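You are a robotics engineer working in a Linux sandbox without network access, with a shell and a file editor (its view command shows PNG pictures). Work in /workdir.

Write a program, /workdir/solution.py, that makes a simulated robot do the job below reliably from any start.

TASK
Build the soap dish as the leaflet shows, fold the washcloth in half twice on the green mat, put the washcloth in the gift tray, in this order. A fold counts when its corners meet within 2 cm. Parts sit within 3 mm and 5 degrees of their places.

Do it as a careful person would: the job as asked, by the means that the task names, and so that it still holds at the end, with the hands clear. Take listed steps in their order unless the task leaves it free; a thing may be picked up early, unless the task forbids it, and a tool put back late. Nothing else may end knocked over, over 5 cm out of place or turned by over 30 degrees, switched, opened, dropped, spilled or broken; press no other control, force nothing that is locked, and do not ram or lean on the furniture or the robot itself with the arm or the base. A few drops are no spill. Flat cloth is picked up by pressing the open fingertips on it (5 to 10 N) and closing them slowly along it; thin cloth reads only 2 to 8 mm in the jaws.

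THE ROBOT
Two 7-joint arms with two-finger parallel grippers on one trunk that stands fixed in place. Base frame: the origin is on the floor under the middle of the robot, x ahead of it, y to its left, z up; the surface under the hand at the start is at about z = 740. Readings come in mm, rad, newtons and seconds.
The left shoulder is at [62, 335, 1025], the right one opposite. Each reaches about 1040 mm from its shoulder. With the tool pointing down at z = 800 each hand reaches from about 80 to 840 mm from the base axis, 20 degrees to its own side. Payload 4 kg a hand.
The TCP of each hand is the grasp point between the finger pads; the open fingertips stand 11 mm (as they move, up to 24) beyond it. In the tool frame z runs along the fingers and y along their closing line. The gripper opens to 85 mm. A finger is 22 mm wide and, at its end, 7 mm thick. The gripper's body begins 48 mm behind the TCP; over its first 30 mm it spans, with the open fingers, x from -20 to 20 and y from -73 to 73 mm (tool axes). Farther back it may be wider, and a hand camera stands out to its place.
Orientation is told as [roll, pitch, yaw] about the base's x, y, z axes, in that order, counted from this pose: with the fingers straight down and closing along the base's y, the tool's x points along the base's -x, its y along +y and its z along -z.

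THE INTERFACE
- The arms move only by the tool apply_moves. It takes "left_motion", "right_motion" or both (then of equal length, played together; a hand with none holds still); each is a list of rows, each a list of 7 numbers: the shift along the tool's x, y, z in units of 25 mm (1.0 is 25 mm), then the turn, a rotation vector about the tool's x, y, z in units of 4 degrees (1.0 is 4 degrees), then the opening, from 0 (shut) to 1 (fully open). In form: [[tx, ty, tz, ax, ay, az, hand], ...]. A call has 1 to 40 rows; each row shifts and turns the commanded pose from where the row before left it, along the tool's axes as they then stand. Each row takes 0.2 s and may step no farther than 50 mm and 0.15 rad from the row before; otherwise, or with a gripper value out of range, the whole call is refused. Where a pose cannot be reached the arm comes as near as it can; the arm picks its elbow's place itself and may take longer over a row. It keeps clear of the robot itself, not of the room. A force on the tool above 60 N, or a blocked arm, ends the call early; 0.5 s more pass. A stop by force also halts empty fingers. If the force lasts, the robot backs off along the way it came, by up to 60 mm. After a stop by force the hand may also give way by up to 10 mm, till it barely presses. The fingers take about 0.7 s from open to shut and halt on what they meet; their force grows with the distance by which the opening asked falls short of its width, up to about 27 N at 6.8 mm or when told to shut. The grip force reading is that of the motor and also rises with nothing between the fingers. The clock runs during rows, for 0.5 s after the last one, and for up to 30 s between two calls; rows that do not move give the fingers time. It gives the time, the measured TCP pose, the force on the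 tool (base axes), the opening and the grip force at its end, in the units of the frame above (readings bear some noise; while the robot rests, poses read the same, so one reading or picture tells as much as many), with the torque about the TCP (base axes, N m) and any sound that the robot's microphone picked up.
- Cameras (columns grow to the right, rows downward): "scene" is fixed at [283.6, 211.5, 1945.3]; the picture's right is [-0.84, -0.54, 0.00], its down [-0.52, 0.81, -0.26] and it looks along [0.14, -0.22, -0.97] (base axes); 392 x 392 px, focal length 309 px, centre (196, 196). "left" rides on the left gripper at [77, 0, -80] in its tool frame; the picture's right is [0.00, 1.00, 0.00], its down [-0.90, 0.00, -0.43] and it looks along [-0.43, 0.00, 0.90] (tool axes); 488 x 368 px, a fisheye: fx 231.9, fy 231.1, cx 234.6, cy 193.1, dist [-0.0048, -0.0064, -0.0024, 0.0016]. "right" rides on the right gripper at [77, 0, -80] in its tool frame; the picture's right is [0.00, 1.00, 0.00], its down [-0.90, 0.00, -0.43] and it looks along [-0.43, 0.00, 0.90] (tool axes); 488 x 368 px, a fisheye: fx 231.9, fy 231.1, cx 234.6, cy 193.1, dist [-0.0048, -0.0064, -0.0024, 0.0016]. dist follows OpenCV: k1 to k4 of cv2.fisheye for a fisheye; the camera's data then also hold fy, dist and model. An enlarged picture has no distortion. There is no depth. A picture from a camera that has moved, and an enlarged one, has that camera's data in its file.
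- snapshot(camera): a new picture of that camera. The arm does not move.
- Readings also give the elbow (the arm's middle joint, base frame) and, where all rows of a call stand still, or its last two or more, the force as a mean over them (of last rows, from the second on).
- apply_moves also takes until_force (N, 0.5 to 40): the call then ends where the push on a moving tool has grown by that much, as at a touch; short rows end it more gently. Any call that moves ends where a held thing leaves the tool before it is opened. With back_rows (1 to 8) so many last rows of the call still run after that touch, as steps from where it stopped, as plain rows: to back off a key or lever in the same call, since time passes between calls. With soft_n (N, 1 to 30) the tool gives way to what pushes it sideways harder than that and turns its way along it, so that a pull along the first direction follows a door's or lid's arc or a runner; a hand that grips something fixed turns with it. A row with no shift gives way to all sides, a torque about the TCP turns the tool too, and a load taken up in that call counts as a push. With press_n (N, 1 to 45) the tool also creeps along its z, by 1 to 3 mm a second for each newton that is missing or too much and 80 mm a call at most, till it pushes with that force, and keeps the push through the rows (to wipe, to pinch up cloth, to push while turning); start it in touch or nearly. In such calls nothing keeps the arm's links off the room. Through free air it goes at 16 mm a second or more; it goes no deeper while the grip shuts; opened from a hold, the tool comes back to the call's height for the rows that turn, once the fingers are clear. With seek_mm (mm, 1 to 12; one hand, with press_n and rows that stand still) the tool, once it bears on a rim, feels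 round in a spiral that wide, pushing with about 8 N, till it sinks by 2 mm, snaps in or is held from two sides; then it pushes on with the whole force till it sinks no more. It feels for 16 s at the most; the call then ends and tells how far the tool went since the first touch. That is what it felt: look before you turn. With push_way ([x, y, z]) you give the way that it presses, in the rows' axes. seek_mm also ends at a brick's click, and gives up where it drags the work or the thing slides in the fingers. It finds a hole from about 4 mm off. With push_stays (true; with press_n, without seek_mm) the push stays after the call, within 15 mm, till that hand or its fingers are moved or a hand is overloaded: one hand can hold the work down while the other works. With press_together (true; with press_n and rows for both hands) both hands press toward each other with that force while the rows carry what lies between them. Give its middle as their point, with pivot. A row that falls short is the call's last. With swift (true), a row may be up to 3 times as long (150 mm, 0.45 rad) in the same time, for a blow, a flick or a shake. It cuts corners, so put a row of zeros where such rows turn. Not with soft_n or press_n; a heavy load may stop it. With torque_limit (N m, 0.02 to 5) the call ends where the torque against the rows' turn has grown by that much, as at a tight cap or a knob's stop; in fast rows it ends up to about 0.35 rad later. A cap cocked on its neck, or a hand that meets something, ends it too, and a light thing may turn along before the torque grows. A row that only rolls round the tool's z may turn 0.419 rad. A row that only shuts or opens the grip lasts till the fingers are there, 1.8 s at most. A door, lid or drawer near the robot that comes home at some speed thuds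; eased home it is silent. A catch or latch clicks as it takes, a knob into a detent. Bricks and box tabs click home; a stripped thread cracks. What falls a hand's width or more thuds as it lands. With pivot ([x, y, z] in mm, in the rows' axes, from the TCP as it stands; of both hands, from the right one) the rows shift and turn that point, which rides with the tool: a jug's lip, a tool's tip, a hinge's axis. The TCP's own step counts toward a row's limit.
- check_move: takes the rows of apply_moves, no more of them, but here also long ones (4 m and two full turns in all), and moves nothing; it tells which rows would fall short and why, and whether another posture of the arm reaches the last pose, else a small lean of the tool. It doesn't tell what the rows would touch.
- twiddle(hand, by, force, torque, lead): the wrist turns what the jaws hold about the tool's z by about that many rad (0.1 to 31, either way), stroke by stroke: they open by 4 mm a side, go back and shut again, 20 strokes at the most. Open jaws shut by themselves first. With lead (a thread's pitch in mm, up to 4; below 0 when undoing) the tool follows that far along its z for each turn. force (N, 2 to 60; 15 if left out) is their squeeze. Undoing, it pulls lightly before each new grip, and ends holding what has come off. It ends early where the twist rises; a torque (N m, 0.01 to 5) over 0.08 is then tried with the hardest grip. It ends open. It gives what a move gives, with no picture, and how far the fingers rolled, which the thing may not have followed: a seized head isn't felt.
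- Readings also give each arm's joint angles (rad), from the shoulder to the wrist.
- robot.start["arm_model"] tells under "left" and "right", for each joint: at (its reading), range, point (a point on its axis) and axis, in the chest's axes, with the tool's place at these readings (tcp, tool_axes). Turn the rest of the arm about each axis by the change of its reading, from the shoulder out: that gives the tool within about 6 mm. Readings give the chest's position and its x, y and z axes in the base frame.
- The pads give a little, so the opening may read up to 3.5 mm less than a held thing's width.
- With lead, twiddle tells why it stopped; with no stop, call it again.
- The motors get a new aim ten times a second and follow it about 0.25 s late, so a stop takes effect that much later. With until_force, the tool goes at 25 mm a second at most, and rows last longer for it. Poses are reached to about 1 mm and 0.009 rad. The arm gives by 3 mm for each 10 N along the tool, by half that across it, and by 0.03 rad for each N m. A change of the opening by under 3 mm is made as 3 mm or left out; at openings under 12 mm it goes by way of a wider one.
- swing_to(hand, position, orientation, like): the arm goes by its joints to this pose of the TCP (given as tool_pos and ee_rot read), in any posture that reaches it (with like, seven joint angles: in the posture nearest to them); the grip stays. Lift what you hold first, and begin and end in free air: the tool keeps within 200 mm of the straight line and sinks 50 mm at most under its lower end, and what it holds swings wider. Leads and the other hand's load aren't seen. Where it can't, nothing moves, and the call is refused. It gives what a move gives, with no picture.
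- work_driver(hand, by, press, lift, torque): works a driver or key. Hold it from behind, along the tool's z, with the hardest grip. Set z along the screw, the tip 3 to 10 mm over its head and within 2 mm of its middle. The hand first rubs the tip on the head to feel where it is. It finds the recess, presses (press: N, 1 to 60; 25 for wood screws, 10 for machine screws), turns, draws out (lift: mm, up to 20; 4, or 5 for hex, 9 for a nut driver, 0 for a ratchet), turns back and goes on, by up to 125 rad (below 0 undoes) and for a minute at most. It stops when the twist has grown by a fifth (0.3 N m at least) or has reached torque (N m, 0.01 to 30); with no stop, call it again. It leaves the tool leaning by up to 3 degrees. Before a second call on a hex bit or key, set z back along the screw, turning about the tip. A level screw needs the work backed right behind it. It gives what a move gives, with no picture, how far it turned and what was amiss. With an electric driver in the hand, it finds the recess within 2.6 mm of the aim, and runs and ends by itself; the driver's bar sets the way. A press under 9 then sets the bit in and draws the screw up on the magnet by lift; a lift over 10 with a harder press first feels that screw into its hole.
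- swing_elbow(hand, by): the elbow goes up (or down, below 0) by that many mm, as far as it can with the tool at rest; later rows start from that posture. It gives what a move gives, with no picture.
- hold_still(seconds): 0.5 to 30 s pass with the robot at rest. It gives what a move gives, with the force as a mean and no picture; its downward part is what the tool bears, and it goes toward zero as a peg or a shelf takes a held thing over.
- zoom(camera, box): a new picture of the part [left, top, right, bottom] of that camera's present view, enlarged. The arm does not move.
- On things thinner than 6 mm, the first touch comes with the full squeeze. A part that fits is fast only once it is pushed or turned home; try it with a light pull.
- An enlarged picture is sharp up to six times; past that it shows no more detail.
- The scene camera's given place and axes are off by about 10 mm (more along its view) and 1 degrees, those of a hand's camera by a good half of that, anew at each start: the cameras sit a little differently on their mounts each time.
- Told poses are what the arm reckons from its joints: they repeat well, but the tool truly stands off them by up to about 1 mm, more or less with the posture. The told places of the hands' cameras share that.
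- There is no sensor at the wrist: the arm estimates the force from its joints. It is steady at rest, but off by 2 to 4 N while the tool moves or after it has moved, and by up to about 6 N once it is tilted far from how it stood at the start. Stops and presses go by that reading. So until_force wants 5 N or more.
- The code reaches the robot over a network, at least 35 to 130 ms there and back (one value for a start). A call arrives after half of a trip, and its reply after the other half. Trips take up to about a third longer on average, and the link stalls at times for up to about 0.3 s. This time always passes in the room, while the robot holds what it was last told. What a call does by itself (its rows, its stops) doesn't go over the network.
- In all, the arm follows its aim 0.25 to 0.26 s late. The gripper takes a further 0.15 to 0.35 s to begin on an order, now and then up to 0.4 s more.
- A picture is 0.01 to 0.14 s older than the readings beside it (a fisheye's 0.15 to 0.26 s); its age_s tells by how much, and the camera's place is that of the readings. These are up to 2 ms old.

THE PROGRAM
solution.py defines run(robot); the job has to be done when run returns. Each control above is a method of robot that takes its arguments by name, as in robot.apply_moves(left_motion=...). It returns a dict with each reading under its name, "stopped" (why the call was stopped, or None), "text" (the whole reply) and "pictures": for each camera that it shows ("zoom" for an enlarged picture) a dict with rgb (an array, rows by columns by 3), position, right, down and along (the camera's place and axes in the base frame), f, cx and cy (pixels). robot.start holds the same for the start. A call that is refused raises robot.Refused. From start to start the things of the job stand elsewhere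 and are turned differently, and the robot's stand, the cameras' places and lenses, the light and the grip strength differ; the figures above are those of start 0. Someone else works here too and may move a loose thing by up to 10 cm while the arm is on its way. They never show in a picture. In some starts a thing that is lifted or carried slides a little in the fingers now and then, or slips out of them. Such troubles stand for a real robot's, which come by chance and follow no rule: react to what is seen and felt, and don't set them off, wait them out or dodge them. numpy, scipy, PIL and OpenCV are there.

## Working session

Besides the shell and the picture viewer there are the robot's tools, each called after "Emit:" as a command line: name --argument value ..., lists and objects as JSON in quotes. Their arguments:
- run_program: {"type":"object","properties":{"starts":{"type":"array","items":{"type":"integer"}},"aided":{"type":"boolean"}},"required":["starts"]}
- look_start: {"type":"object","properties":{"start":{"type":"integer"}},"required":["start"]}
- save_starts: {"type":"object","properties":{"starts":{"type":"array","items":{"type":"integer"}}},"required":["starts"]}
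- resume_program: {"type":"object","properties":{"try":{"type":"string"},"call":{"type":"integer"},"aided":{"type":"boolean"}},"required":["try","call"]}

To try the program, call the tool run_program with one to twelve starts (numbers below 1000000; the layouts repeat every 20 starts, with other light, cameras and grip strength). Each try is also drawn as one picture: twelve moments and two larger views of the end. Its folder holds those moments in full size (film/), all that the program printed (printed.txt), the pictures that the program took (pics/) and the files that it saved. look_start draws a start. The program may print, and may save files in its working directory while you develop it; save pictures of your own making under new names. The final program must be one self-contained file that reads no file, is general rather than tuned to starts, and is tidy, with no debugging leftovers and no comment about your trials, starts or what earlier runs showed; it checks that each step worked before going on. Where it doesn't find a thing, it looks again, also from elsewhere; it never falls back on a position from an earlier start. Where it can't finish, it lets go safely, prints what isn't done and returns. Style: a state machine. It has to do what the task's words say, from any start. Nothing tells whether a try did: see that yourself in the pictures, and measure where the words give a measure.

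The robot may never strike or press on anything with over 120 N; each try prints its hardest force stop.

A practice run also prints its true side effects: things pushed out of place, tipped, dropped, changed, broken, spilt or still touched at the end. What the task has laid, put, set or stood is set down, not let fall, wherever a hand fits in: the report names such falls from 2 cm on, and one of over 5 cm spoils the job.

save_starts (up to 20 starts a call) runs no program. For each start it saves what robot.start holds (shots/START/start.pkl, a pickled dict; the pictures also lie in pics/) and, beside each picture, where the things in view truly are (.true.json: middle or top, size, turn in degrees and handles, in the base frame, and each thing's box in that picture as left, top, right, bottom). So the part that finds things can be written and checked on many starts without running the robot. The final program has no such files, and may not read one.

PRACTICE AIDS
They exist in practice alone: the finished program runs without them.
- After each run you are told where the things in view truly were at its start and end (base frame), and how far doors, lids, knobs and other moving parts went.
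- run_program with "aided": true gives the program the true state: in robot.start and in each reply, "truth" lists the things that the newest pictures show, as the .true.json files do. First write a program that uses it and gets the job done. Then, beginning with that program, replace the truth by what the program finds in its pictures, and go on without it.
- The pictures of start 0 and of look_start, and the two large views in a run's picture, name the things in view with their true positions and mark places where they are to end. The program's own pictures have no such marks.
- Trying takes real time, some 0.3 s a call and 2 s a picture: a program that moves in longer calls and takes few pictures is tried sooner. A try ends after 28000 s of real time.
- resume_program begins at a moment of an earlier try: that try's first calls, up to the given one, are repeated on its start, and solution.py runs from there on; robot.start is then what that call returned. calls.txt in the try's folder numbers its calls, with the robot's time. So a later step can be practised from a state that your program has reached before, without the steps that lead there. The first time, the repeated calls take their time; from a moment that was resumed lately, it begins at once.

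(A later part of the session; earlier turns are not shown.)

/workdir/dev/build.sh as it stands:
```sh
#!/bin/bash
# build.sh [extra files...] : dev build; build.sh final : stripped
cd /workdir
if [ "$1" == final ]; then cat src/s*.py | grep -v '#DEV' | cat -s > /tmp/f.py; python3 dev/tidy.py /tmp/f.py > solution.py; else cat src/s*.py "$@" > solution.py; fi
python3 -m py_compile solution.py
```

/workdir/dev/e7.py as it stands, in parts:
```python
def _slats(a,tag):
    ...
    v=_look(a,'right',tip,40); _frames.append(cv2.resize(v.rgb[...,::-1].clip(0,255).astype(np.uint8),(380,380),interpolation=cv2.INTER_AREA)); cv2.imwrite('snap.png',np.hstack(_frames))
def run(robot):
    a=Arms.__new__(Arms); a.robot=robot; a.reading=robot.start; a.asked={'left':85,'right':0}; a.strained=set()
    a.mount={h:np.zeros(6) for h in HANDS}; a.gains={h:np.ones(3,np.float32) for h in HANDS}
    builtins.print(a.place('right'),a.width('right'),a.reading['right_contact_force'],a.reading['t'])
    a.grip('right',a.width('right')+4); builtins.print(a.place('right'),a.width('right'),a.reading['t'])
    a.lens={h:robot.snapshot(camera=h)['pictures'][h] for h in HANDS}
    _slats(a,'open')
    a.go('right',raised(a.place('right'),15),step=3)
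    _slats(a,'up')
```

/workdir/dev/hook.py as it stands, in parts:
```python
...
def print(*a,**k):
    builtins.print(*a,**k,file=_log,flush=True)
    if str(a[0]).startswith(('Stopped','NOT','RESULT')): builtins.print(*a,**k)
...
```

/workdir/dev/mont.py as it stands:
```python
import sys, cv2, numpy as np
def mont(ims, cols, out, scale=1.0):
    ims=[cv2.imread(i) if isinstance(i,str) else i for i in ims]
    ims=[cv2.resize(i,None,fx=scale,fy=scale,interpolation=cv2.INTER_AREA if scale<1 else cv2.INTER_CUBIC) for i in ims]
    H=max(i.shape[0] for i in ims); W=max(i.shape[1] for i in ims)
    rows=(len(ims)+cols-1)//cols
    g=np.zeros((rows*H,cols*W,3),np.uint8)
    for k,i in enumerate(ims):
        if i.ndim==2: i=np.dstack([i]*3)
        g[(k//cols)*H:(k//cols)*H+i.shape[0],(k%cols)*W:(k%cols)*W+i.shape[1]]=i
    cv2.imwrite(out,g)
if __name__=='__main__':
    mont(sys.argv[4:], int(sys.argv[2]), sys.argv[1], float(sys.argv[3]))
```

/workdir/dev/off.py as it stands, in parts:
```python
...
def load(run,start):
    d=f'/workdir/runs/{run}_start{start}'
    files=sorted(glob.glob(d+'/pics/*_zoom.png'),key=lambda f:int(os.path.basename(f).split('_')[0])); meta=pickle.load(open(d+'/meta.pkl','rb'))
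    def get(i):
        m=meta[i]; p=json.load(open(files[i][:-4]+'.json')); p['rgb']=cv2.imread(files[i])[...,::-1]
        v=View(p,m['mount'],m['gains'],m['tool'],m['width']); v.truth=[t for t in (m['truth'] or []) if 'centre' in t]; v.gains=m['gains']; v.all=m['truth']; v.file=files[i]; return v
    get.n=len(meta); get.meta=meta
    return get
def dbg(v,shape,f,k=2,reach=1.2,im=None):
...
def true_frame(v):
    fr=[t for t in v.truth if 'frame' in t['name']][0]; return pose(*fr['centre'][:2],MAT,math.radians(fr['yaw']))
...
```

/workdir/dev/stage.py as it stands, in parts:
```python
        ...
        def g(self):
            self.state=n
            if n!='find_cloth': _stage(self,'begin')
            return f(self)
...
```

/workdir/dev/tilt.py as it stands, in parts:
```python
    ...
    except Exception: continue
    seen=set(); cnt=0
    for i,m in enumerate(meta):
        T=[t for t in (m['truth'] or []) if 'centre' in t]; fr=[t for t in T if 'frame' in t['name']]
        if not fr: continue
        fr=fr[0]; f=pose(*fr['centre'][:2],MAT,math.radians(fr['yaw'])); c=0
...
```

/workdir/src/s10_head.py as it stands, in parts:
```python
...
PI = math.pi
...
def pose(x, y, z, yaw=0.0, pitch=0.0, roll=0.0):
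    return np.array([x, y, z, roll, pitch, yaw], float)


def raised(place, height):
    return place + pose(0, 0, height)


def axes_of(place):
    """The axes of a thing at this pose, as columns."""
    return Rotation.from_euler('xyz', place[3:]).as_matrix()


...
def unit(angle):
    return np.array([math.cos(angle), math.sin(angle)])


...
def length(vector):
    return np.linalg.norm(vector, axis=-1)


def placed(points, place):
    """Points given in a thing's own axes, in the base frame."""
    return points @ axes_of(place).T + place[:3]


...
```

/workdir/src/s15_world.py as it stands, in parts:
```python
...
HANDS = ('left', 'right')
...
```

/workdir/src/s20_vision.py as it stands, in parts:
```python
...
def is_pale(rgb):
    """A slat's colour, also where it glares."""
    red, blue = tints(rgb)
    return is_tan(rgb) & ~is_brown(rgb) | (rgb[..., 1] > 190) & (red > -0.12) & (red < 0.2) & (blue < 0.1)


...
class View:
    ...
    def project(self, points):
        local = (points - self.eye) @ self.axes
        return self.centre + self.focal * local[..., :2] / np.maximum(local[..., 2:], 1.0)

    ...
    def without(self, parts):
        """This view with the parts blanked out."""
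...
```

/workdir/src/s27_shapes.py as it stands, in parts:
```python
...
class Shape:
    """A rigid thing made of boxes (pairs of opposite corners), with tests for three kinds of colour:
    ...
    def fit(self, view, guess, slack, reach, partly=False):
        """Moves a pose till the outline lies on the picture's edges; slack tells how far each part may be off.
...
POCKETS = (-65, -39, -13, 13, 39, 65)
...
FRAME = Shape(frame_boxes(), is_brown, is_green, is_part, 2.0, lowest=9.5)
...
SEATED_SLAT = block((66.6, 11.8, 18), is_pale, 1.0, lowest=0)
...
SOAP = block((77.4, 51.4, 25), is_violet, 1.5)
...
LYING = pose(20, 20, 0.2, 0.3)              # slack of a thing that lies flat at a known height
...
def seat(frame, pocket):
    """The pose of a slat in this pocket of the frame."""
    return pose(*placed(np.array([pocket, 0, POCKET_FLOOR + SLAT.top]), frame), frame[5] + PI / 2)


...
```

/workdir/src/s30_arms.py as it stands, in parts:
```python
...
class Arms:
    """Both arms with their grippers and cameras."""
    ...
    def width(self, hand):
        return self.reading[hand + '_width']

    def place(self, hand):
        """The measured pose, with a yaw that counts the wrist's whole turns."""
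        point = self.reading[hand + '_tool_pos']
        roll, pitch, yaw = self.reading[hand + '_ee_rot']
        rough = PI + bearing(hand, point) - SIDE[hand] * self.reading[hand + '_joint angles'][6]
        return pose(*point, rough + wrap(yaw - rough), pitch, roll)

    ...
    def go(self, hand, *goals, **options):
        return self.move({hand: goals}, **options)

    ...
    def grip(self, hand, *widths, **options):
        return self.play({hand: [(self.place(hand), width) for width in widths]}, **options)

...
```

Emit:
resume_program --try "051_start112" --call 103 --aided true

```text
start 112: the program ran to its end; ended at 160 s after 8 calls; force stops 0; side effects: none; picture: runs/055_start112/film.png
truly, at the start (base frame, mm): soap dish frame middle [420.0, -295.0, 748.0], turned -84.0 degrees; wooden slat middle [740.0, -215.0, 754.0], turned 95.0 degrees; wooden slat middle [702.0, -218.0, 754.0], turned 95.0 degrees; wooden slat middle [664.0, -221.0, 754.0], turned 95.0 degrees; wooden slat middle [626.0, -225.0, 754.0], turned 95.0 degrees; wooden slat middle [588.0, -228.0, 754.0], turned 95.0 degrees; wooden slat middle [551.0, -231.0, 754.0], turned 95.0 degrees; violet soap bar middle [653.0, -316.0, 757.0], turned -175.0 degrees; washcloth middle [608.0, 115.0, 761.0], its own corners [[644.0, 52.0, 743.0], [566.0, 126.0, 743.0], [558.0, 240.0, 747.0], [733.0, 107.0, 745.0]], 40% lying open; green mat top [734.0, -180.0, 740.0], turned 90.0 degrees; gift tray top [649.0, -269.0, 745.0], turned -175.0 degrees; gift tray middle [649.0, -269.0, 752.0], turned -175.0 degrees
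truly, at the end (base frame, mm): soap dish frame middle [421.0, -292.0, 748.0], turned -84.0 degrees; wooden slat middle [416.0, -253.0, 759.0], turned 6.0 degrees; wooden slat middle [420.0, -279.0, 759.0], turned 6.0 degrees; wooden slat middle [424.0, -331.0, 759.0], turned 6.0 degrees; wooden slat middle [626.0, -225.0, 754.0], turned 95.0 degrees; wooden slat middle [422.0, -303.0, 760.0], turned 6.0 degrees; wooden slat middle [415.0, -228.0, 759.0], turned 6.0 degrees; violet soap bar middle [653.0, -316.0, 757.0], turned -175.0 degrees; washcloth middle [608.0, 115.0, 761.0], its own corners [[644.0, 52.0, 743.0], [566.0, 126.0, 743.0], [558.0, 240.0, 747.0], [733.0, 107.0, 745.0]], 40% lying open; green mat top [734.0, -180.0, 740.0], turned 90.0 degrees; gift tray top [649.0, -269.0, 745.0], turned -175.0 degrees; gift tray middle [649.0, -269.0, 752.0], turned -175.0 degrees
[ 424.5  -331.3   785.4     0.      0.      3.24] 11.9 [-0.8, 0.4, 5.5] 156.8
[ 424.6  -331.4   783.1     0.      0.      3.24] 15.9 158.4
open 15.9 [ 424.6  -331.4   783.1     0.      0.      3.24] [-0.2, -0.1, 1.5] [(-64, 1, 19, 0), (-39, -1, 19, 0), (-13, 0, 19, 0), (11, 0, 20, 28), (39, -1, 19, 0)]
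up 15.9 [ 424.2  -331.4   798.7     0.      0.      3.24] [1.5, 0.4, 1.0] [(-64, 1, 19, 0), (-39, -1, 19, 0), (-13, 0, 19, 0), (11, 0, 20, 28), (39, -1, 19, 0)]
```

```bash
cd /workdir; tail -18 runs/052_start112/calls.txt | head -10; python3 - <<'E'
import glob,re
import numpy as np
for d in sorted(glob.glob('runs/051_start*')):
    C=[l.split() for l in open(d+'/calls.txt') if l[0].isdigit()]; T=np.array([float(c[1]) for c in C])
    L=[l for l in open(d+'/log.txt') if not l.startswith(' ')]; o=[]
    for a,b in zip(L,L[1:]):
        if a.startswith('set_slat') and b.startswith('inspect_dish'):
            t=float(b.split()[1]); i=np.argmin(abs(T-t)); o.append(round(T[i-1]-T[i-2],1))
    print(d[-8:],[float(x) for x in o])
E
```

```text
103 156.8 s apply_moves
104 157.8 s hold_still
105 157.9 s snapshot
106 157.9 s snapshot
107 158.0 s snapshot
108 158.0 s zoom
109 159.7 s apply_moves
110 159.8 s snapshot
111 159.8 s zoom
112 160.6 s apply_moves
start104 [1.2, 1.2, 1.2, 1.6, 1.2, 1.4]
start110 [1.2, 1.2, 1.5, 1.5, 1.3, 1.4]
start112 [1.3, 1.1, 1.1, 1.5, 1.6, 1.1]
start113 [1.7, 1.2, 1.5, 1.5, 1.2, 1.2]
start114 [1.2, 1.2, 1.2, 1.1, 1.2, 1.5]
start115 [1.5, 1.2, 1.2, 1.2, 1.2, 1.5]
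start116 [1.2, 1.1, 1.2, 1.2, 1.1, 1.5]
start117 [1.5, 1.2, 1.2, 1.2, 1.9, 1.2]
start118 [1.2, 1.0, 1.2, 1.2, 1.4, 1.5]
start119 [1.4, 1.3, 1.5, 1.5, 1.3, 1.2]
_start81 [1.2, 1.3, 1.1, 1.1, 1.3, 1.5]
_start87 [1.5, 1.5, 1.5, 1.5, 1.1, 1.5]
```

```bash
cd /workdir; python3 - <<'E'
s=open('dev/e7.py').read()
s=s[:s.index('def run(robot)')]+'''def run(robot):
    a=Arms.__new__(Arms); a.robot=robot; a.reading=robot.start; a.asked={'left':85,'right':0}; a.strained=set()
    a.mount={h:np.zeros(6) for h in HANDS}; a.gains={h:np.ones(3,np.float32) for h in HANDS}
    for k in range(14):
        w=a.width('right'); t=a.reading['t']
        a.go('right',raised(a.place('right'),0.6*(-1)**k),width=w+4); w1=a.width('right'); t1=a.reading['t']
        a.reading=robot.hold_still(seconds=0.5); w2=a.width('right')
        a.grip('right',0)
        builtins.print(w,w1,round(t1-t,2),w2,end=' | ')
    a.grip('right',16); a.go('right',raised(a.place('right'),40),step=5)
    for w0,w in ((10,14),(10,12),(8,16),(0,14),(0,8),(5,10),(14,18),(14,10),(10,5),(20,22)):
      builtins.print('\\n',w0,w,end=': ')
      for k in range(4):
        a.grip('right',30); a.grip('right',w0); t=a.reading['t']
        a.go('right',raised(a.place('right'),0.6*(-1)**k),width=w); w1=a.width('right'); t1=a.reading['t']
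        a.reading=robot.hold_still(seconds=0.5); builtins.print(w1,a.width('right'),end=' | ')
'''
open('dev/e7.py','w').write(s)
E
bash dev/build.sh dev/hook.py dev/e7.py
```

```text
(no output)
```

Emit:
resume_program --try "051_start112" --call 103

```text
start 112: the program ran to its end; ended at 391 s after 204 calls; force stops 0; side effects: none; picture: runs/056_start112/film.png
truly, at the start (base frame, mm): soap dish frame middle [420.0, -295.0, 748.0], turned -84.0 degrees; wooden slat middle [740.0, -215.0, 754.0], turned 95.0 degrees; wooden slat middle [702.0, -218.0, 754.0], turned 95.0 degrees; wooden slat middle [664.0, -221.0, 754.0], turned 95.0 degrees; wooden slat middle [626.0, -225.0, 754.0], turned 95.0 degrees; wooden slat middle [588.0, -228.0, 754.0], turned 95.0 degrees; wooden slat middle [551.0, -231.0, 754.0], turned 95.0 degrees; violet soap bar middle [653.0, -316.0, 757.0], turned -175.0 degrees; washcloth middle [608.0, 115.0, 761.0], its own corners [[644.0, 52.0, 743.0], [566.0, 126.0, 743.0], [558.0, 240.0, 747.0], [733.0, 107.0, 745.0]], 40% lying open; green mat top [734.0, -180.0, 740.0], turned 90.0 degrees; gift tray top [649.0, -269.0, 745.0], turned -175.0 degrees; gift tray middle [649.0, -269.0, 752.0], turned -175.0 degrees
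truly, at the end (base frame, mm): soap dish frame middle [420.0, -292.0, 748.0], turned -84.0 degrees; wooden slat middle [416.0, -253.0, 759.0], turned 6.0 degrees; wooden slat middle [420.0, -279.0, 759.0], turned 6.0 degrees; wooden slat middle [424.0, -331.0, 759.0], turned 6.0 degrees; wooden slat middle [626.0, -225.0, 754.0], turned 95.0 degrees; wooden slat middle [422.0, -304.0, 759.0], turned 6.0 degrees; wooden slat middle [414.0, -227.0, 759.0], turned 6.0 degrees; violet soap bar middle [653.0, -316.0, 757.0], turned -175.0 degrees; washcloth middle [608.0, 115.0, 761.0], its own corners [[644.0, 52.0, 743.0], [566.0, 126.0, 743.0], [558.0, 240.0, 747.0], [733.0, 107.0, 745.0]], 40% lying open; green mat top [734.0, -180.0, 740.0], turned 90.0 degrees; gift tray top [649.0, -269.0, 745.0], turned -175.0 degrees; gift tray middle [649.0, -269.0, 752.0], turned -175.0 degrees
11.9 15.9 1.6 15.9 | 11.9 15.9 1.2 15.9 | 11.9 15.9 1.1 15.9 | 11.9 15.9 1.1 15.9 | 11.9 15.9 1.2 15.9 | 11.9 15.9 1.1 15.9 | 11.9 15.9 1.4 15.9 | 11.9 15.9 1.2 15.9 | 11.9 15.9 1.1 15.9 | 11.9 15.9 1.4 15.9 | 11.9 15.9 1.5 15.9 | 11.9 15.9 1.1 15.9 | 11.9 15.9 1.5 15.9 | 11.9 15.9 1.3 15.9 | 
 10 14: 13.6 13.6 | 13.6 13.6 | 14.5 14.5 | 14.5 14.5 | 
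 10 12: 10.4 10.4 | 10.4 10.4 | 10.4 10.4 | 10.4 10.4 | 
 8 16: 15.7 15.7 | 16.5 16.5 | 15.9 15.9 | 15.7 15.7 | 
 0 14: 13.9 13.9 | 13.9 13.9 | 13.9 13.9 | 13.9 13.9 | 
 0 8: 8.1 8.1 | 8.1 8.1 | 8.1 8.1 | 8.1 8.1 | 
 5 10: 9.9 9.9 | 9.9 9.9 | 9.9 9.9 | 9.9 9.9 | 
 14 18: 18.0 18.0 | 18.0 18.0 | 18.0 18.0 | 18.0 18.0 | 
 14 10: 9.9 9.9 | 9.9 9.9 | 9.9 9.9 | 9.9 9.9 | 
 10 5: 4.9 4.9 | 4.3 4.3 | 4.9 4.9 | 4.3 4.3 | 
 20 22: 20.3 20.3 | 20.3 20.3 | 20.3 20.3 | 20.3 20.3 |
```

```bash
cd /workdir; python3 - <<'E'
s=open('dev/e7.py').read()
s=s[:s.index('def run(robot)')]+'''def _tilts(a):
    r=a.robot.snapshot(camera='right'); T=[t for t in r.get('truth') or [] if t['name']=='wooden slat' and t['centre'][0]<450]
    return [t['tilt'] for t in sorted(T,key=lambda t:t['centre'][1])]
def run(robot):
    a=Arms(robot); a.asked['right']=0
    a.grip('right',16); p=a.place('right'); builtins.print(p,_tilts(a))
    for w in (19,22,25,28):
        a.grip('right',w); builtins.print(w,a.width('right'),_tilts(a))
    _slats(a,'wide')
    a.grip('right',16); _slats(a,'back')
'''
open('dev/e7.py','w').write(s)
E
bash dev/build.sh dev/hook.py dev/e7.py
```

```text
(no output)
```

Emit:
resume_program --try "051_start112" --call 103 --aided true

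```text
start 112: the program ran to its end; ended at 166 s after 18 calls; force stops 0; side effects: dish slat2 is still touched; picture: runs/057_start112/film.png
truly, at the start (base frame, mm): soap dish frame middle [420.0, -295.0, 748.0], turned -84.0 degrees; wooden slat middle [740.0, -215.0, 754.0], turned 95.0 degrees; wooden slat middle [702.0, -218.0, 754.0], turned 95.0 degrees; wooden slat middle [664.0, -221.0, 754.0], turned 95.0 degrees; wooden slat middle [626.0, -225.0, 754.0], turned 95.0 degrees; wooden slat middle [588.0, -228.0, 754.0], turned 95.0 degrees; wooden slat middle [551.0, -231.0, 754.0], turned 95.0 degrees; violet soap bar middle [653.0, -316.0, 757.0], turned -175.0 degrees; washcloth middle [608.0, 115.0, 761.0], its own corners [[644.0, 52.0, 743.0], [566.0, 126.0, 743.0], [558.0, 240.0, 747.0], [733.0, 107.0, 745.0]], 40% lying open; green mat top [734.0, -180.0, 740.0], turned 90.0 degrees; gift tray top [649.0, -269.0, 745.0], turned -175.0 degrees; gift tray middle [649.0, -269.0, 752.0], turned -175.0 degrees
truly, at the end (base frame, mm): soap dish frame middle [420.0, -290.0, 748.0], turned -84.0 degrees; wooden slat middle [416.0, -251.0, 759.0], turned 6.0 degrees; wooden slat middle [419.0, -276.0, 759.0], turned 6.0 degrees; wooden slat middle [424.0, -329.0, 759.0], turned 6.0 degrees; wooden slat middle [626.0, -225.0, 754.0], turned 95.0 degrees; wooden slat middle [422.0, -302.0, 759.0], turned 6.0 degrees; wooden slat middle [414.0, -225.0, 759.0], turned 6.0 degrees; violet soap bar middle [653.0, -316.0, 757.0], turned -175.0 degrees; washcloth middle [608.0, 115.0, 761.0], its own corners [[644.0, 52.0, 743.0], [566.0, 126.0, 743.0], [558.0, 240.0, 747.0], [733.0, 107.0, 745.0]], 40% lying open; green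 mat top [734.0, -180.0, 740.0], turned 90.0 degrees; gift tray top [649.0, -269.0, 745.0], turned -175.0 degrees; gift tray middle [649.0, -269.0, 752.0], turned -175.0 degrees
[ 424.5  -331.6   783.2     0.      0.      3.24] [0, 0, 0, 0, 0]
19 18.8 [0, 0, 0, 0, 0]
22 21.5 [0, 0, 0, 0, 0]
25 24.9 [0, 0, 0, 0, 0]
28 27.5 [0, 0, 0, 0, 0]
wide 27.5 [ 424.4  -331.6   783.6     0.      0.      3.24] [0.0, -0.1, 2.9] [(-65, 1, 19, 0), (-39, 0, 19, 0), (-13, 0, 19, 0), (13, 1, 19, 0), (39, 0, 19, 0)]
back 15.7 [ 424.4  -331.5   783.7    -0.      0.      3.24] [0.1, 0.7, 3.6] [(-65, 1, 19, 0), (-39, 0, 19, 0), (-14, 0, 19, 0), (12, 1, 19, 0), (39, 0, 19, 1)]
```

```bash
cd /workdir; python3 - <<'E'
s=open('dev/e7.py').read()
s=s[:s.index('def run(robot)')]+'''def run(robot):
    a=Arms.__new__(Arms); a.robot=robot; a.reading=robot.start; a.asked={'left':85,'right':0}; a.strained=set()
    a.mount={h:np.zeros(6) for h in HANDS}; a.gains={h:np.ones(3,np.float32) for h in HANDS}
    goal=raised(a.place('right'),-0.5); rng=np.random.default_rng(1)
    builtins.print(_tilts(a))
    for k in range(30):
        t=a.reading['t']; w=a.width('right'); f=a.reading['right_contact_force']; a.grip('right',w+4); T=_tilts(a)
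        builtins.print(w,f,round(a.reading['t']-t,1),max(T),end=' | ')
        if max(T)>3:
            builtins.print(T)
            n=goal+pose(*26*unit(goal[5]-PI/2),0)
            a.go('right',raised(goal,25)); a.go('right',raised(n,25),width=0); a.go('right',raised(n,3),step=2,until_force=5)
            builtins.print('pressed',_tilts(a),a.place('right')[2])
            a.go('right',raised(n,25),raised(goal,25)); a.grip('right',18); builtins.print(_tilts(a))
        a.go('right',goal,step=5); a.grip('right',0)
        a.go('right',raised(goal,10),step=5)
        a.go('right',raised(goal,-1.5)+pose(0,rng.uniform(-.5,.5),0),step=1.7,until_force=5)
'''
open('dev/e7.py','w').write(s)
E
bash dev/build.sh dev/hook.py dev/e7.py
```

```text
(no output)
```

Emit:
resume_program --try "051_start112" --call 103 --aided true

```text
start 112: the program ran to its end; ended at 375 s after 202 calls; force stops 0; side effects: dish slat2 is still touched; picture: runs/058_start112/film.png
truly, at the start (base frame, mm): soap dish frame middle [420.0, -295.0, 748.0], turned -84.0 degrees; wooden slat middle [740.0, -215.0, 754.0], turned 95.0 degrees; wooden slat middle [702.0, -218.0, 754.0], turned 95.0 degrees; wooden slat middle [664.0, -221.0, 754.0], turned 95.0 degrees; wooden slat middle [626.0, -225.0, 754.0], turned 95.0 degrees; wooden slat middle [588.0, -228.0, 754.0], turned 95.0 degrees; wooden slat middle [551.0, -231.0, 754.0], turned 95.0 degrees; violet soap bar middle [653.0, -316.0, 757.0], turned -175.0 degrees; washcloth middle [608.0, 115.0, 761.0], its own corners [[644.0, 52.0, 743.0], [566.0, 126.0, 743.0], [558.0, 240.0, 747.0], [733.0, 107.0, 745.0]], 40% lying open; green mat top [734.0, -180.0, 740.0], turned 90.0 degrees; gift tray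 top [649.0, -269.0, 745.0], turned -175.0 degrees; gift tray middle [649.0, -269.0, 752.0], turned -175.0 degrees
truly, at the end (base frame, mm): soap dish frame middle [422.0, -292.0, 748.0], turned -84.0 degrees; wooden slat middle [417.0, -253.0, 759.0], turned 6.0 degrees; wooden slat middle [421.0, -279.0, 759.0], turned 6.0 degrees; wooden slat middle [426.0, -330.0, 759.0], turned 6.0 degrees; wooden slat middle [626.0, -225.0, 754.0], turned 95.0 degrees; wooden slat middle [424.0, -304.0, 759.0], turned 6.0 degrees; wooden slat middle [415.0, -227.0, 759.0], turned 6.0 degrees; violet soap bar middle [653.0, -316.0, 757.0], turned -175.0 degrees; washcloth middle [608.0, 115.0, 761.0], its own corners [[644.0, 52.0, 743.0], [566.0, 126.0, 743.0], [558.0, 240.0, 747.0], [733.0, 107.0, 745.0]], 40% lying open; green mat top [734.0, -180.0, 740.0], turned 90.0 degrees; gift tray top [649.0, -269.0, 745.0], turned -175.0 degrees; gift tray middle [649.0, -269.0, 752.0], turned -175.0 degrees
[1, 0, 0, 0, 0]
11.9 [-0.8, 0.4, 5.5] 1.2 28 | [0, 28, 0, 0, 0]
pressed [0, 26, 0, 0, 0] 794.1
[0, 26, 0, 0, 0]
11.9 [1.7, -0.8, 1.8] 1.2 25 | [0, 25, 0, 0, 0]
pressed [0, 22, 0, 0, 0] 793.8
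[0, 21, 0, 0, 0]
11.9 [1.5, -1.0, 0.5] 1.4 21 | [0, 21, 0, 0, 0]
pressed [0, 0, 0, 0, 0] 793.8
[0, 0, 0, 0, 0]
11.9 [0.8, 0.5, 2.9] 1.5 0 | 11.9 [0.5, -0.2, 1.9] 1.5 0 | 11.9 [1.1, -0.6, 0.9] 1.1 0 | 11.9 [1.3, -0.1, 2.8] 1.2 0 | 11.9 [0.7, -1.6, 2.2] 1.4 0 | 11.9 [0.0, -1.9, 2.1] 1.2 0 | 12.5 [0.0, -0.9, 2.0] 1.2 0 | 11.9 [0.4, 0.5, 2.1] 1.5 0 | 11.9 [-1.2, 0.2, 0.6] 1.3 0 | 11.9 [2.0, -0.1, 2.1] 1.1 0 | 11.9 [1.1, -1.1, 3.4] 1.4 0 | 11.9 [0.0, -1.3, 3.0] 1.1 0 | 11.9 [0.9, -0.6, 2.6] 1.2 0 | 11.9 [0.6, 1.5, 2.7] 1.2 0 | 11.9 [-0.4, -0.5, 0.7] 1.5 0 | 11.9 [0.0, -0.6, 1.1] 1.4 0 | 11.9 [0.8, -1.0, 4.4] 1.2 0 | 11.9 [-0.6, 1.0, 2.4] 1.3 0 | 11.9 [0.5, -0.8, 0.6] 1.2 0 | 11.9 [0.7, -1.2, 3.7] 1.2 0 | 11.9 [0.1, -0.3, 3.2] 1.1 0 | 11.9 [1.9, -0.2, 2.1] 1.3 0 | 12.5 [0.3, -1.0, 3.5] 1.3 0 | 11.9 [-0.2, -0.6, 4.6] 1.1 0 | 11.9 [-1.1, 0.5, 4.8] 1.5 0 | 11.9 [1.3, -1.6, 2.8] 1.2 0 | 11.9 [1.1, -1.5, 2.3] 1.2 0 |
```

```bash
cd /workdir; python3 - <<'E'
s=open('dev/e7.py').read()
s=s[:s.index('def run(robot)')]+'''def run(robot):
    a=Arms.__new__(Arms); a.robot=robot; a.reading=robot.start; a.asked={'left':85,'right':0}; a.strained=set()
    a.mount={h:np.zeros(6) for h in HANDS}; a.gains={h:np.ones(3,np.float32) for h in HANDS}
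    goal=raised(a.place('right'),-0.5); rng=np.random.default_rng(1)
    builtins.print(robot.start['text'][:300])
    for k in range(40):
        t=a.reading['t']; w=a.width('right'); f=a.reading['right_contact_force'][2]; z=a.place('right')[2]
        if k%2==0: a.go('right',raised(a.place('right'),2))
        a.grip('right',w+4); T=_tilts(a)
        builtins.print('BA'[k%2],f,round(z-a.place('right')[2],1),max(T),end=' | ')
        for _ in range(3):
          if max(T)>3:
            n=goal+pose(*26*unit(goal[5]-PI/2),0); d=pose(*unit(goal[5]-PI/2),0)
            a.go('right',raised(goal,25)); a.go('right',raised(n,25)+4*d,width=0); a.go('right',raised(n,3)+4*d,step=2,until_force=4)
            a.go('right',a.place('right')-6*d,step=2)
            a.go('right',raised(n,25),raised(goal,25)); a.grip('right',18); T=_tilts(a); builtins.print('fixed',T)
        a.go('right',goal,step=5); a.grip('right',0)
        a.go('right',raised(goal,10),step=5)
        a.go('right',raised(goal,-3)+pose(0,rng.uniform(-.5,.5),0),step=1.7,until_force=5)
'''
open('dev/e7.py','w').write(s)
E
bash dev/build.sh dev/hook.py dev/e7.py
```

```text
(no output)
```

Emit:
resume_program --try "051_start112" --call 103 --aided true

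```text
start 112: the program ran to its end; ended at 431 s after 260 calls; force stops 0; side effects: dish slat2 is still touched; picture: runs/059_start112/film.png
truly, at the start (base frame, mm): soap dish frame middle [420.0, -295.0, 748.0], turned -84.0 degrees; wooden slat middle [740.0, -215.0, 754.0], turned 95.0 degrees; wooden slat middle [702.0, -218.0, 754.0], turned 95.0 degrees; wooden slat middle [664.0, -221.0, 754.0], turned 95.0 degrees; wooden slat middle [626.0, -225.0, 754.0], turned 95.0 degrees; wooden slat middle [588.0, -228.0, 754.0], turned 95.0 degrees; wooden slat middle [551.0, -231.0, 754.0], turned 95.0 degrees; violet soap bar middle [653.0, -316.0, 757.0], turned -175.0 degrees; washcloth middle [608.0, 115.0, 761.0], its own corners [[644.0, 52.0, 743.0], [566.0, 126.0, 743.0], [558.0, 240.0, 747.0], [733.0, 107.0, 745.0]], 40% lying open; green mat top [734.0, -180.0, 740.0], turned 90.0 degrees; gift tray top [649.0, -269.0, 745.0], turned -175.0 degrees; gift tray middle [649.0, -269.0, 752.0], turned -175.0 degrees
truly, at the end (base frame, mm): soap dish frame middle [416.0, -293.0, 748.0], turned -84.0 degrees; wooden slat middle [412.0, -254.0, 759.0], turned 6.0 degrees; wooden slat middle [415.0, -280.0, 759.0], turned 6.0 degrees; wooden slat middle [419.0, -332.0, 759.0], turned 6.0 degrees; wooden slat middle [626.0, -225.0, 754.0], turned 95.0 degrees; wooden slat middle [417.0, -305.0, 759.0], turned 6.0 degrees; wooden slat middle [410.0, -228.0, 759.0], turned 6.0 degrees; violet soap bar middle [653.0, -316.0, 757.0], turned -175.0 degrees; washcloth middle [608.0, 115.0, 761.0], its own corners [[644.0, 52.0, 743.0], [566.0, 126.0, 743.0], [558.0, 240.0, 747.0], [733.0, 107.0, 745.0]], 40% lying open;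 green mat top [734.0, -180.0, 740.0], turned 90.0 degrees; gift tray top [649.0, -269.0, 745.0], turned -175.0 degrees; gift tray middle [649.0, -269.0, 752.0], turned -175.0 degrees
t: 156.8
left_tool_pos: [329.1, 399.9, 1000.4]
left_ee_rot: [0.0, -0.002, -3.136]
left_contact_force: [-0.1, 0.9, 1.9]
left_torque: [-0.07, 0.06, -0.02]
left_width: 85.3
left_gripper_force: 0.1
left_joint angles: [0.03, -0.021, 0.283, 2.037, 0.007, 1.126, 0.244]
left_elbow: [52.8, 336.1, 1446.0]
rig
B 5.5 0.0 0 | A 2.9 0.1 0 | B 1.5 -2.1 0 | A 1.1 0.0 0 | B 1.9 -2.1 0 | A 4.0 0.0 0 | B 3.5 -1.8 0 | A 2.7 0.0 0 | B 1.5 -2.1 0 | A 3.8 -0.4 0 | B 2.8 -2.1 0 | A 1.8 0.0 0 | B 1.5 -2.1 0 | A 2.9 0.1 0 | B 0.5 -2.2 0 | A 2.9 0.0 0 | B 3.2 -2.4 0 | A 1.8 0.0 0 | B 2.8 -1.8 0 | A 2.7 0.0 0 | B 2.8 -2.1 0 | A 2.3 0.1 0 | B 2.2 -1.9 0 | A 1.6 0.0 0 | B 2.5 -2.2 0 | A 1.9 0.0 0 | B 2.6 -2.2 0 | A 3.1 0.0 0 | B 3.0 -2.2 0 | A 2.4 0.0 0 | B 2.5 -2.3 0 | A 1.7 0.0 0 | B 2.6 -1.9 0 | A 2.9 0.0 0 | B 2.7 -2.4 0 | A 2.0 0.0 0 | B 2.3 -2.0 0 | A 2.4 0.0 0 | B 3.5 -1.9 0 | A 3.9 0.0 0 |
```

```bash
cd /workdir; cat > dev/seat.py <<'E'
import sys; sys.path.insert(0,'/workdir/dev')
from off import *
from multiprocessing import Pool
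def one(d):
    run,st=os.path.basename(d).split('_start'); out=[]
    try: g=load(run,st)
    except Exception: return out
    state=''
    for l in open(d+'/log.txt'):
        if not l.startswith(' '): state=l.split()[0]
        if '[view' in l: last=int(l.split()[1][:-1])
        if state=='inspect_dish' and l.startswith('    frame') and float(l.split()[-1])>0.6:
            v=g(last)
            try: f=true_frame(v)
            except Exception: continue
            f,gr=FRAME.fit(v,f,LYING,6.0); ft=true_frame(v)
            S=[((np.array(t['centre'])-ft[:3])@axes_of(ft),t['tilt']) for t in v.truth if t['name']=='wooden slat']
            soap=[pose(*t['centre'],math.radians(t['yaw'])) for t in v.truth if 'soap bar' in t['name'] and length(np.array(t['centre'][:2])-f[:2])<20]
            if soap: v=v.without([(SOAP,soap[0])])
            for p in POCKETS:
                near=[(q,t) for q,t in S if abs(q[0]-p)<13 and abs(q[1])<25]
                ok=any(abs(q[0]-p)<2.5 and abs(q[1])<2.5 and q[2]<20 and t%180<3 for q,t in near)
                goal=seat(f,p); slat,grade=SEATED_SLAT.fit(v,goal,LYING,2.5,partly=True)
                out.append((run,int(st),last,p,bool(soap),'ok' if ok else 'bad' if near else 'none',float(grade),float(length(slat[:2]-goal[:2])),float(abs(slat[5]-goal[5])),[(q.round().tolist(),t) for q,t in near]))
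    return out
if __name__=='__main__':
    D=[d for r in sys.argv[1:] for d in sorted(glob.glob(f'/workdir/runs/{r}_start*')) if os.path.exists(d+'/log.txt')]
    R=sum(Pool(8).map(one,D),[]); pickle.dump(R,open('/tmp/seat.pkl','wb'))
    acc=lambda r:r[6]>0.5 and r[7]<2.2 and r[8]<0.05
    for soap in (False,True):
      for kind in ('ok','bad','none'):
        X=[r for r in R if r[5]==kind and r[4]==soap]
        if X: print(soap,kind,len(X),'accepted',sum(map(acc,X)),np.percentile([r[6] for r in X],[0,2,10,50,90,100]),np.percentile([r[7] for r in X],[0,50,90,98,100]))
    for r in R:
        if not r[4] and (acc(r)!=(r[5]=='ok') or r[5]=='bad' and r[0]=='051'): print(r[:4],r[5],np.round(r[6:9],2),r[9])
E
nproc; time python3 dev/seat.py 014 015 016 017 018 051 2>&1 | tail -70
```

```text
2
False ok 1115 accepted 1113 [0.26 0.63 0.76 0.89 0.97 1.  ] [0.01 0.53 0.88 1.07 2.94]
False bad 143 accepted 32 [0.08 0.15 0.32 0.59 0.88 0.93] [ 0.51  3.59  8.34 11.35 16.32]
False none 1478 accepted 0 [0.   0.   0.   0.   0.37 0.52] [0.   0.   1.84 3.57 9.78]
True ok 154 accepted 63 [0.   0.   0.   0.   0.91 1.  ] [0.   0.   0.59 0.86 6.15]
True bad 2 accepted 0 [0. 0. 0. 0. 0. 0.] [0. 0. 0. 0. 0.]
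('014', 5, 51, 65) ok [0.26 0.66 0.01] [([62.0, -15.0, 37.0], 0), ([65.0, -1.0, 19.0], 0)]
('016', 8, 23, 39) bad [0.81 2.07 0.  ] [([36.0, 0.0, 20.0], 39)]
('016', 8, 28, 39) bad [0.88 1.93 0.  ] [([37.0, -1.0, 20.0], 42)]
('016', 8, 33, 39) bad [0.9  1.77 0.  ] [([37.0, -1.0, 20.0], 42)]
('016', 8, 38, 39) bad [0.85 1.59 0.  ] [([37.0, -1.0, 20.0], 42)]
('016', 8, 43, 39) bad [0.85 1.6  0.  ] [([37.0, -1.0, 20.0], 42)]
('016', 8, 46, 39) bad [0.83 1.66 0.  ] [([37.0, -1.0, 20.0], 42)]
('016', 8, 49, 39) bad [0.85 1.63 0.  ] [([37.0, -1.0, 20.0], 42)]
('016', 8, 52, 39) bad [0.88 1.67 0.  ] [([37.0, -1.0, 20.0], 42)]
('016', 8, 55, 39) bad [0.81 1.58 0.  ] [([37.0, -1.0, 20.0], 42)]
('016', 8, 64, 39) bad [0.86 1.56 0.  ] [([36.0, 0.0, 20.0], 42)]
('016', 8, 71, 39) bad [0.86 1.58 0.01] [([36.0, 0.0, 20.0], 42)]
('016', 8, 129, 39) bad [0.89 1.5  0.  ] [([36.0, 0.0, 20.0], 42)]
('016', 8, 148, 39) bad [0.89 1.66 0.  ] [([36.0, 0.0, 20.0], 42)]
('016', 9, 27, 39) bad [0.86 0.9  0.  ] [([37.0, 1.0, 20.0], 52)]
('016', 9, 34, 39) bad [0.87 1.05 0.  ] [([37.0, 1.0, 20.0], 52)]
('016', 9, 41, 39) bad [0.88 1.26 0.01] [([37.0, 1.0, 20.0], 51)]
('016', 9, 44, 39) bad [0.87 1.12 0.  ] [([37.0, 1.0, 20.0], 51)]
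('016', 9, 51, 39) bad [0.87 1.15 0.  ] [([37.0, 1.0, 20.0], 51)]
('016', 9, 58, 39) bad [0.87 1.04 0.  ] [([37.0, 1.0, 20.0], 51)]
('016', 9, 61, 13) bad [0.83 2.15 0.01] [([13.0, -2.0, 22.0], 6)]
('016', 9, 61, 39) bad [0.86 1.11 0.  ] [([37.0, 1.0, 20.0], 51)]
('016', 9, 64, 39) bad [0.87 1.12 0.01] [([37.0, 1.0, 20.0], 51)]
('016', 9, 67, 39) bad [0.86 1.03 0.  ] [([37.0, 1.0, 20.0], 51)]
('016', 9, 72, 13) bad [0.82 2.04 0.01] [([13.0, -2.0, 22.0], 6)]
('016', 9, 72, 39) bad [0.87 1.17 0.01] [([37.0, 1.0, 20.0], 51)]
('016', 9, 79, 13) bad [0.85 1.9  0.01] [([12.0, -3.0, 22.0], 6)]
('016', 9, 79, 39) bad [0.86 0.96 0.  ] [([37.0, 1.0, 20.0], 51)]
('016', 9, 87, 39) bad [0.85 1.06 0.  ] [([37.0, 1.0, 20.0], 51)]
('016', 9, 93, 39) bad [0.85 1.1  0.  ] [([37.0, 1.0, 20.0], 51)]
('016', 9, 103, 39) bad [0.85 1.16 0.  ] [([37.0, 1.0, 20.0], 51)]
('017', 2, 34, -65) bad [0.89 0.89 0.01] [([-65.0, -0.0, 19.0], 3)]
('017', 5, 34, 65) ok [0.76 2.94 0.  ] [([64.0, -1.0, 19.0], 0)]
('051', 104, 40, -39) bad [0.84 2.83 0.  ] [([-37.0, -0.0, 20.0], 20)]
('051', 112, 34, 13) bad [0.47 1.05 0.  ] [([11.0, -0.0, 20.0], 28)]
('051', 112, 39, 13) bad [0.57 0.93 0.  ] [([11.0, 1.0, 20.0], 28)]
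('051', 117, 19, 65) bad [0.88 3.4  0.  ] [([67.0, 0.0, 20.0], 20)]
real	0m26.262s
user	0m49.145s
sys	0m0.867s
```

```bash
cd /workdir; python3 - <<'E'
s=open('dev/seat.py').read()
s=s.replace("goal=seat(f,p); slat,grade=SEATED_SLAT.fit(v,goal,LYING,2.5,partly=True)","goal=seat(f,p); slat,grade=S2.fit(v,goal,LYING,3.0,partly=True); loc=(slat-goal)[:3]@axes_of(goal)")
s=s.replace("float(length(slat[:2]-goal[:2]))","float(max(abs(loc[1]),abs(loc[0])*0.8))")
s=s.replace("def one(d)","S2=Shape([[[-33.3,-5.9,-2],[33.3,5.9,9]],[[-20,-5.9,-9],[20,5.9,0]]],is_pale,lambda rgb:~is_pale(rgb),is_nothing,1.0)\ndef one(d)")
s=s.replace("r[6]>0.5 and r[7]<2.2","r[6]>0.62 and r[7]<1.6")
s=s.replace("    for r in R:\n","    seen=set()\n    for r in R:\n        if (r[0],r[1],r[3]) in seen: continue\n").replace("print(r[:4]","seen.add((r[0],r[1],r[3])); print(r[:4]")
open('dev/seat.py','w').write(s)
E
time python3 dev/seat.py 014 015 016 017 018 051 2>&1 | tail -50
```

```text
False ok 1115 accepted 1005 [0.37 0.52 0.62 0.75 0.95 1.  ] [0.01 0.43 0.7  0.99 2.3 ]
False bad 143 accepted 5 [0.1  0.16 0.22 0.37 0.86 0.95] [ 0.04  1.82  4.59  8.24 10.05]
False none 1478 accepted 0 [0.   0.   0.   0.   0.27 0.31] [ 0.    0.    2.93  7.91 12.53]
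True ok 154 accepted 58 [0.   0.   0.   0.   0.74 1.  ] [0.   0.   0.53 0.75 1.35]
True bad 2 accepted 0 [0. 0. 0. 0. 0. 0.] [0. 0. 0. 0. 0.]
('014', 5, 51, 65) ok [0.37 0.64 0.01] [([62.0, -15.0, 37.0], 0), ([65.0, -1.0, 19.0], 0)]
('015', 2, 77, 65) ok [0.62 0.54 0.01] [([65.0, 0.0, 19.0], 0)]
('015', 5, 14, 65) ok [0.61 0.04 0.  ] [([65.0, -1.0, 19.0], 0)]
('015', 8, 128, 65) ok [0.61 0.24 0.  ] [([65.0, 0.0, 19.0], 0)]
('015', 9, 136, 65) ok [0.62 0.21 0.  ] [([66.0, 0.0, 19.0], 0)]
('016', 5, 23, 65) ok [0.47 0.19 0.  ] [([65.0, -1.0, 19.0], 0)]
('016', 5, 34, 39) ok [0.62 1.12 0.01] [([39.0, 1.0, 19.0], 0)]
('016', 8, 23, 65) ok [0.62 0.12 0.  ] [([64.0, 0.0, 19.0], 0)]
('016', 9, 34, 65) ok [0.6  0.56 0.01] [([65.0, -0.0, 19.0], 0)]
('016', 9, 44, 13) bad [0.86 0.14 0.  ] [([13.0, -2.0, 22.0], 6)]
('017', 2, 34, -65) bad [0.71 0.62 0.  ] [([-65.0, -0.0, 19.0], 3)]
('017', 5, 34, 65) ok [0.61 2.3  0.  ] [([64.0, -1.0, 19.0], 0)]
('017', 5, 82, 39) ok [0.62 0.93 0.03] [([40.0, -0.0, 19.0], 0)]
('017', 7, 86, 39) ok [0.49 0.58 0.01] [([39.0, 1.0, 19.0], 180), ([32.0, 8.0, 37.0], 0)]
('017', 9, 56, 39) ok [0.57 0.38 0.  ] [([39.0, -0.0, 19.0], 0)]
('017', 9, 56, 65) ok [0.52 0.45 0.  ] [([65.0, -0.0, 19.0], 0)]
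('051', 104, 40, -39) bad [0.95 2.93 0.  ] [([-37.0, -0.0, 20.0], 20)]
('051', 112, 34, 13) bad [0.27 0.86 0.  ] [([11.0, -0.0, 20.0], 28)]
('051', 112, 34, 39) ok [0.6  0.01 0.  ] [([39.0, -1.0, 19.0], 0)]
('051', 116, 39, 65) ok [0.62 0.41 0.01] [([65.0, -1.0, 19.0], 0)]
('051', 117, 19, 65) bad [0.45 1.27 0.07] [([67.0, 0.0, 20.0], 20)]
('051', 118, 37, 39) ok [0.58 0.53 0.01] [([39.0, 0.0, 19.0], 0)]
('051', 118, 94, -65) ok [0.62 0.68 0.01] [([-65.0, -0.0, 19.0], 0)]
('051', 118, 94, 65) ok [0.54 0.16 0.01] [([65.0, 0.0, 19.0], 0)]
real	0m30.492s
user	0m58.286s
sys	0m0.565s
```

```bash
cd /workdir; cat > /tmp/a.py <<'E'
import sys; sys.path.insert(0,'/workdir/dev')
from off import *
from seat import S2
ims=[]
for run,st,i in (('051',118,94),('051',112,39),('051',117,19),('016',9,44)):
    v=load(run,st)(i); f,_=FRAME.fit(v,true_frame(v),LYING,6.0); im=None
    for p in POCKETS: im=dbg(v,S2,seat(f,p),k=2,reach=1.5,im=im)
    c=v.project(f[:3]+[0,0,20])*2; r=int(np.abs(v.project(placed(FRAME.points,f))*2-c).max(0)[0])+5; c=c.astype(int)
    im=im[max(c[1]-r*6//10,0):c[1]+r*6//10,max(c[0]-r,0):c[0]+r]; ims.append(cv2.resize(im,(900,540)))
cv2.imwrite('/workdir/v/a.png',np.vstack([np.hstack(ims[:2]),np.hstack(ims[2:])]))
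E
python3 /tmp/a.py
```

```text
(no output)
```

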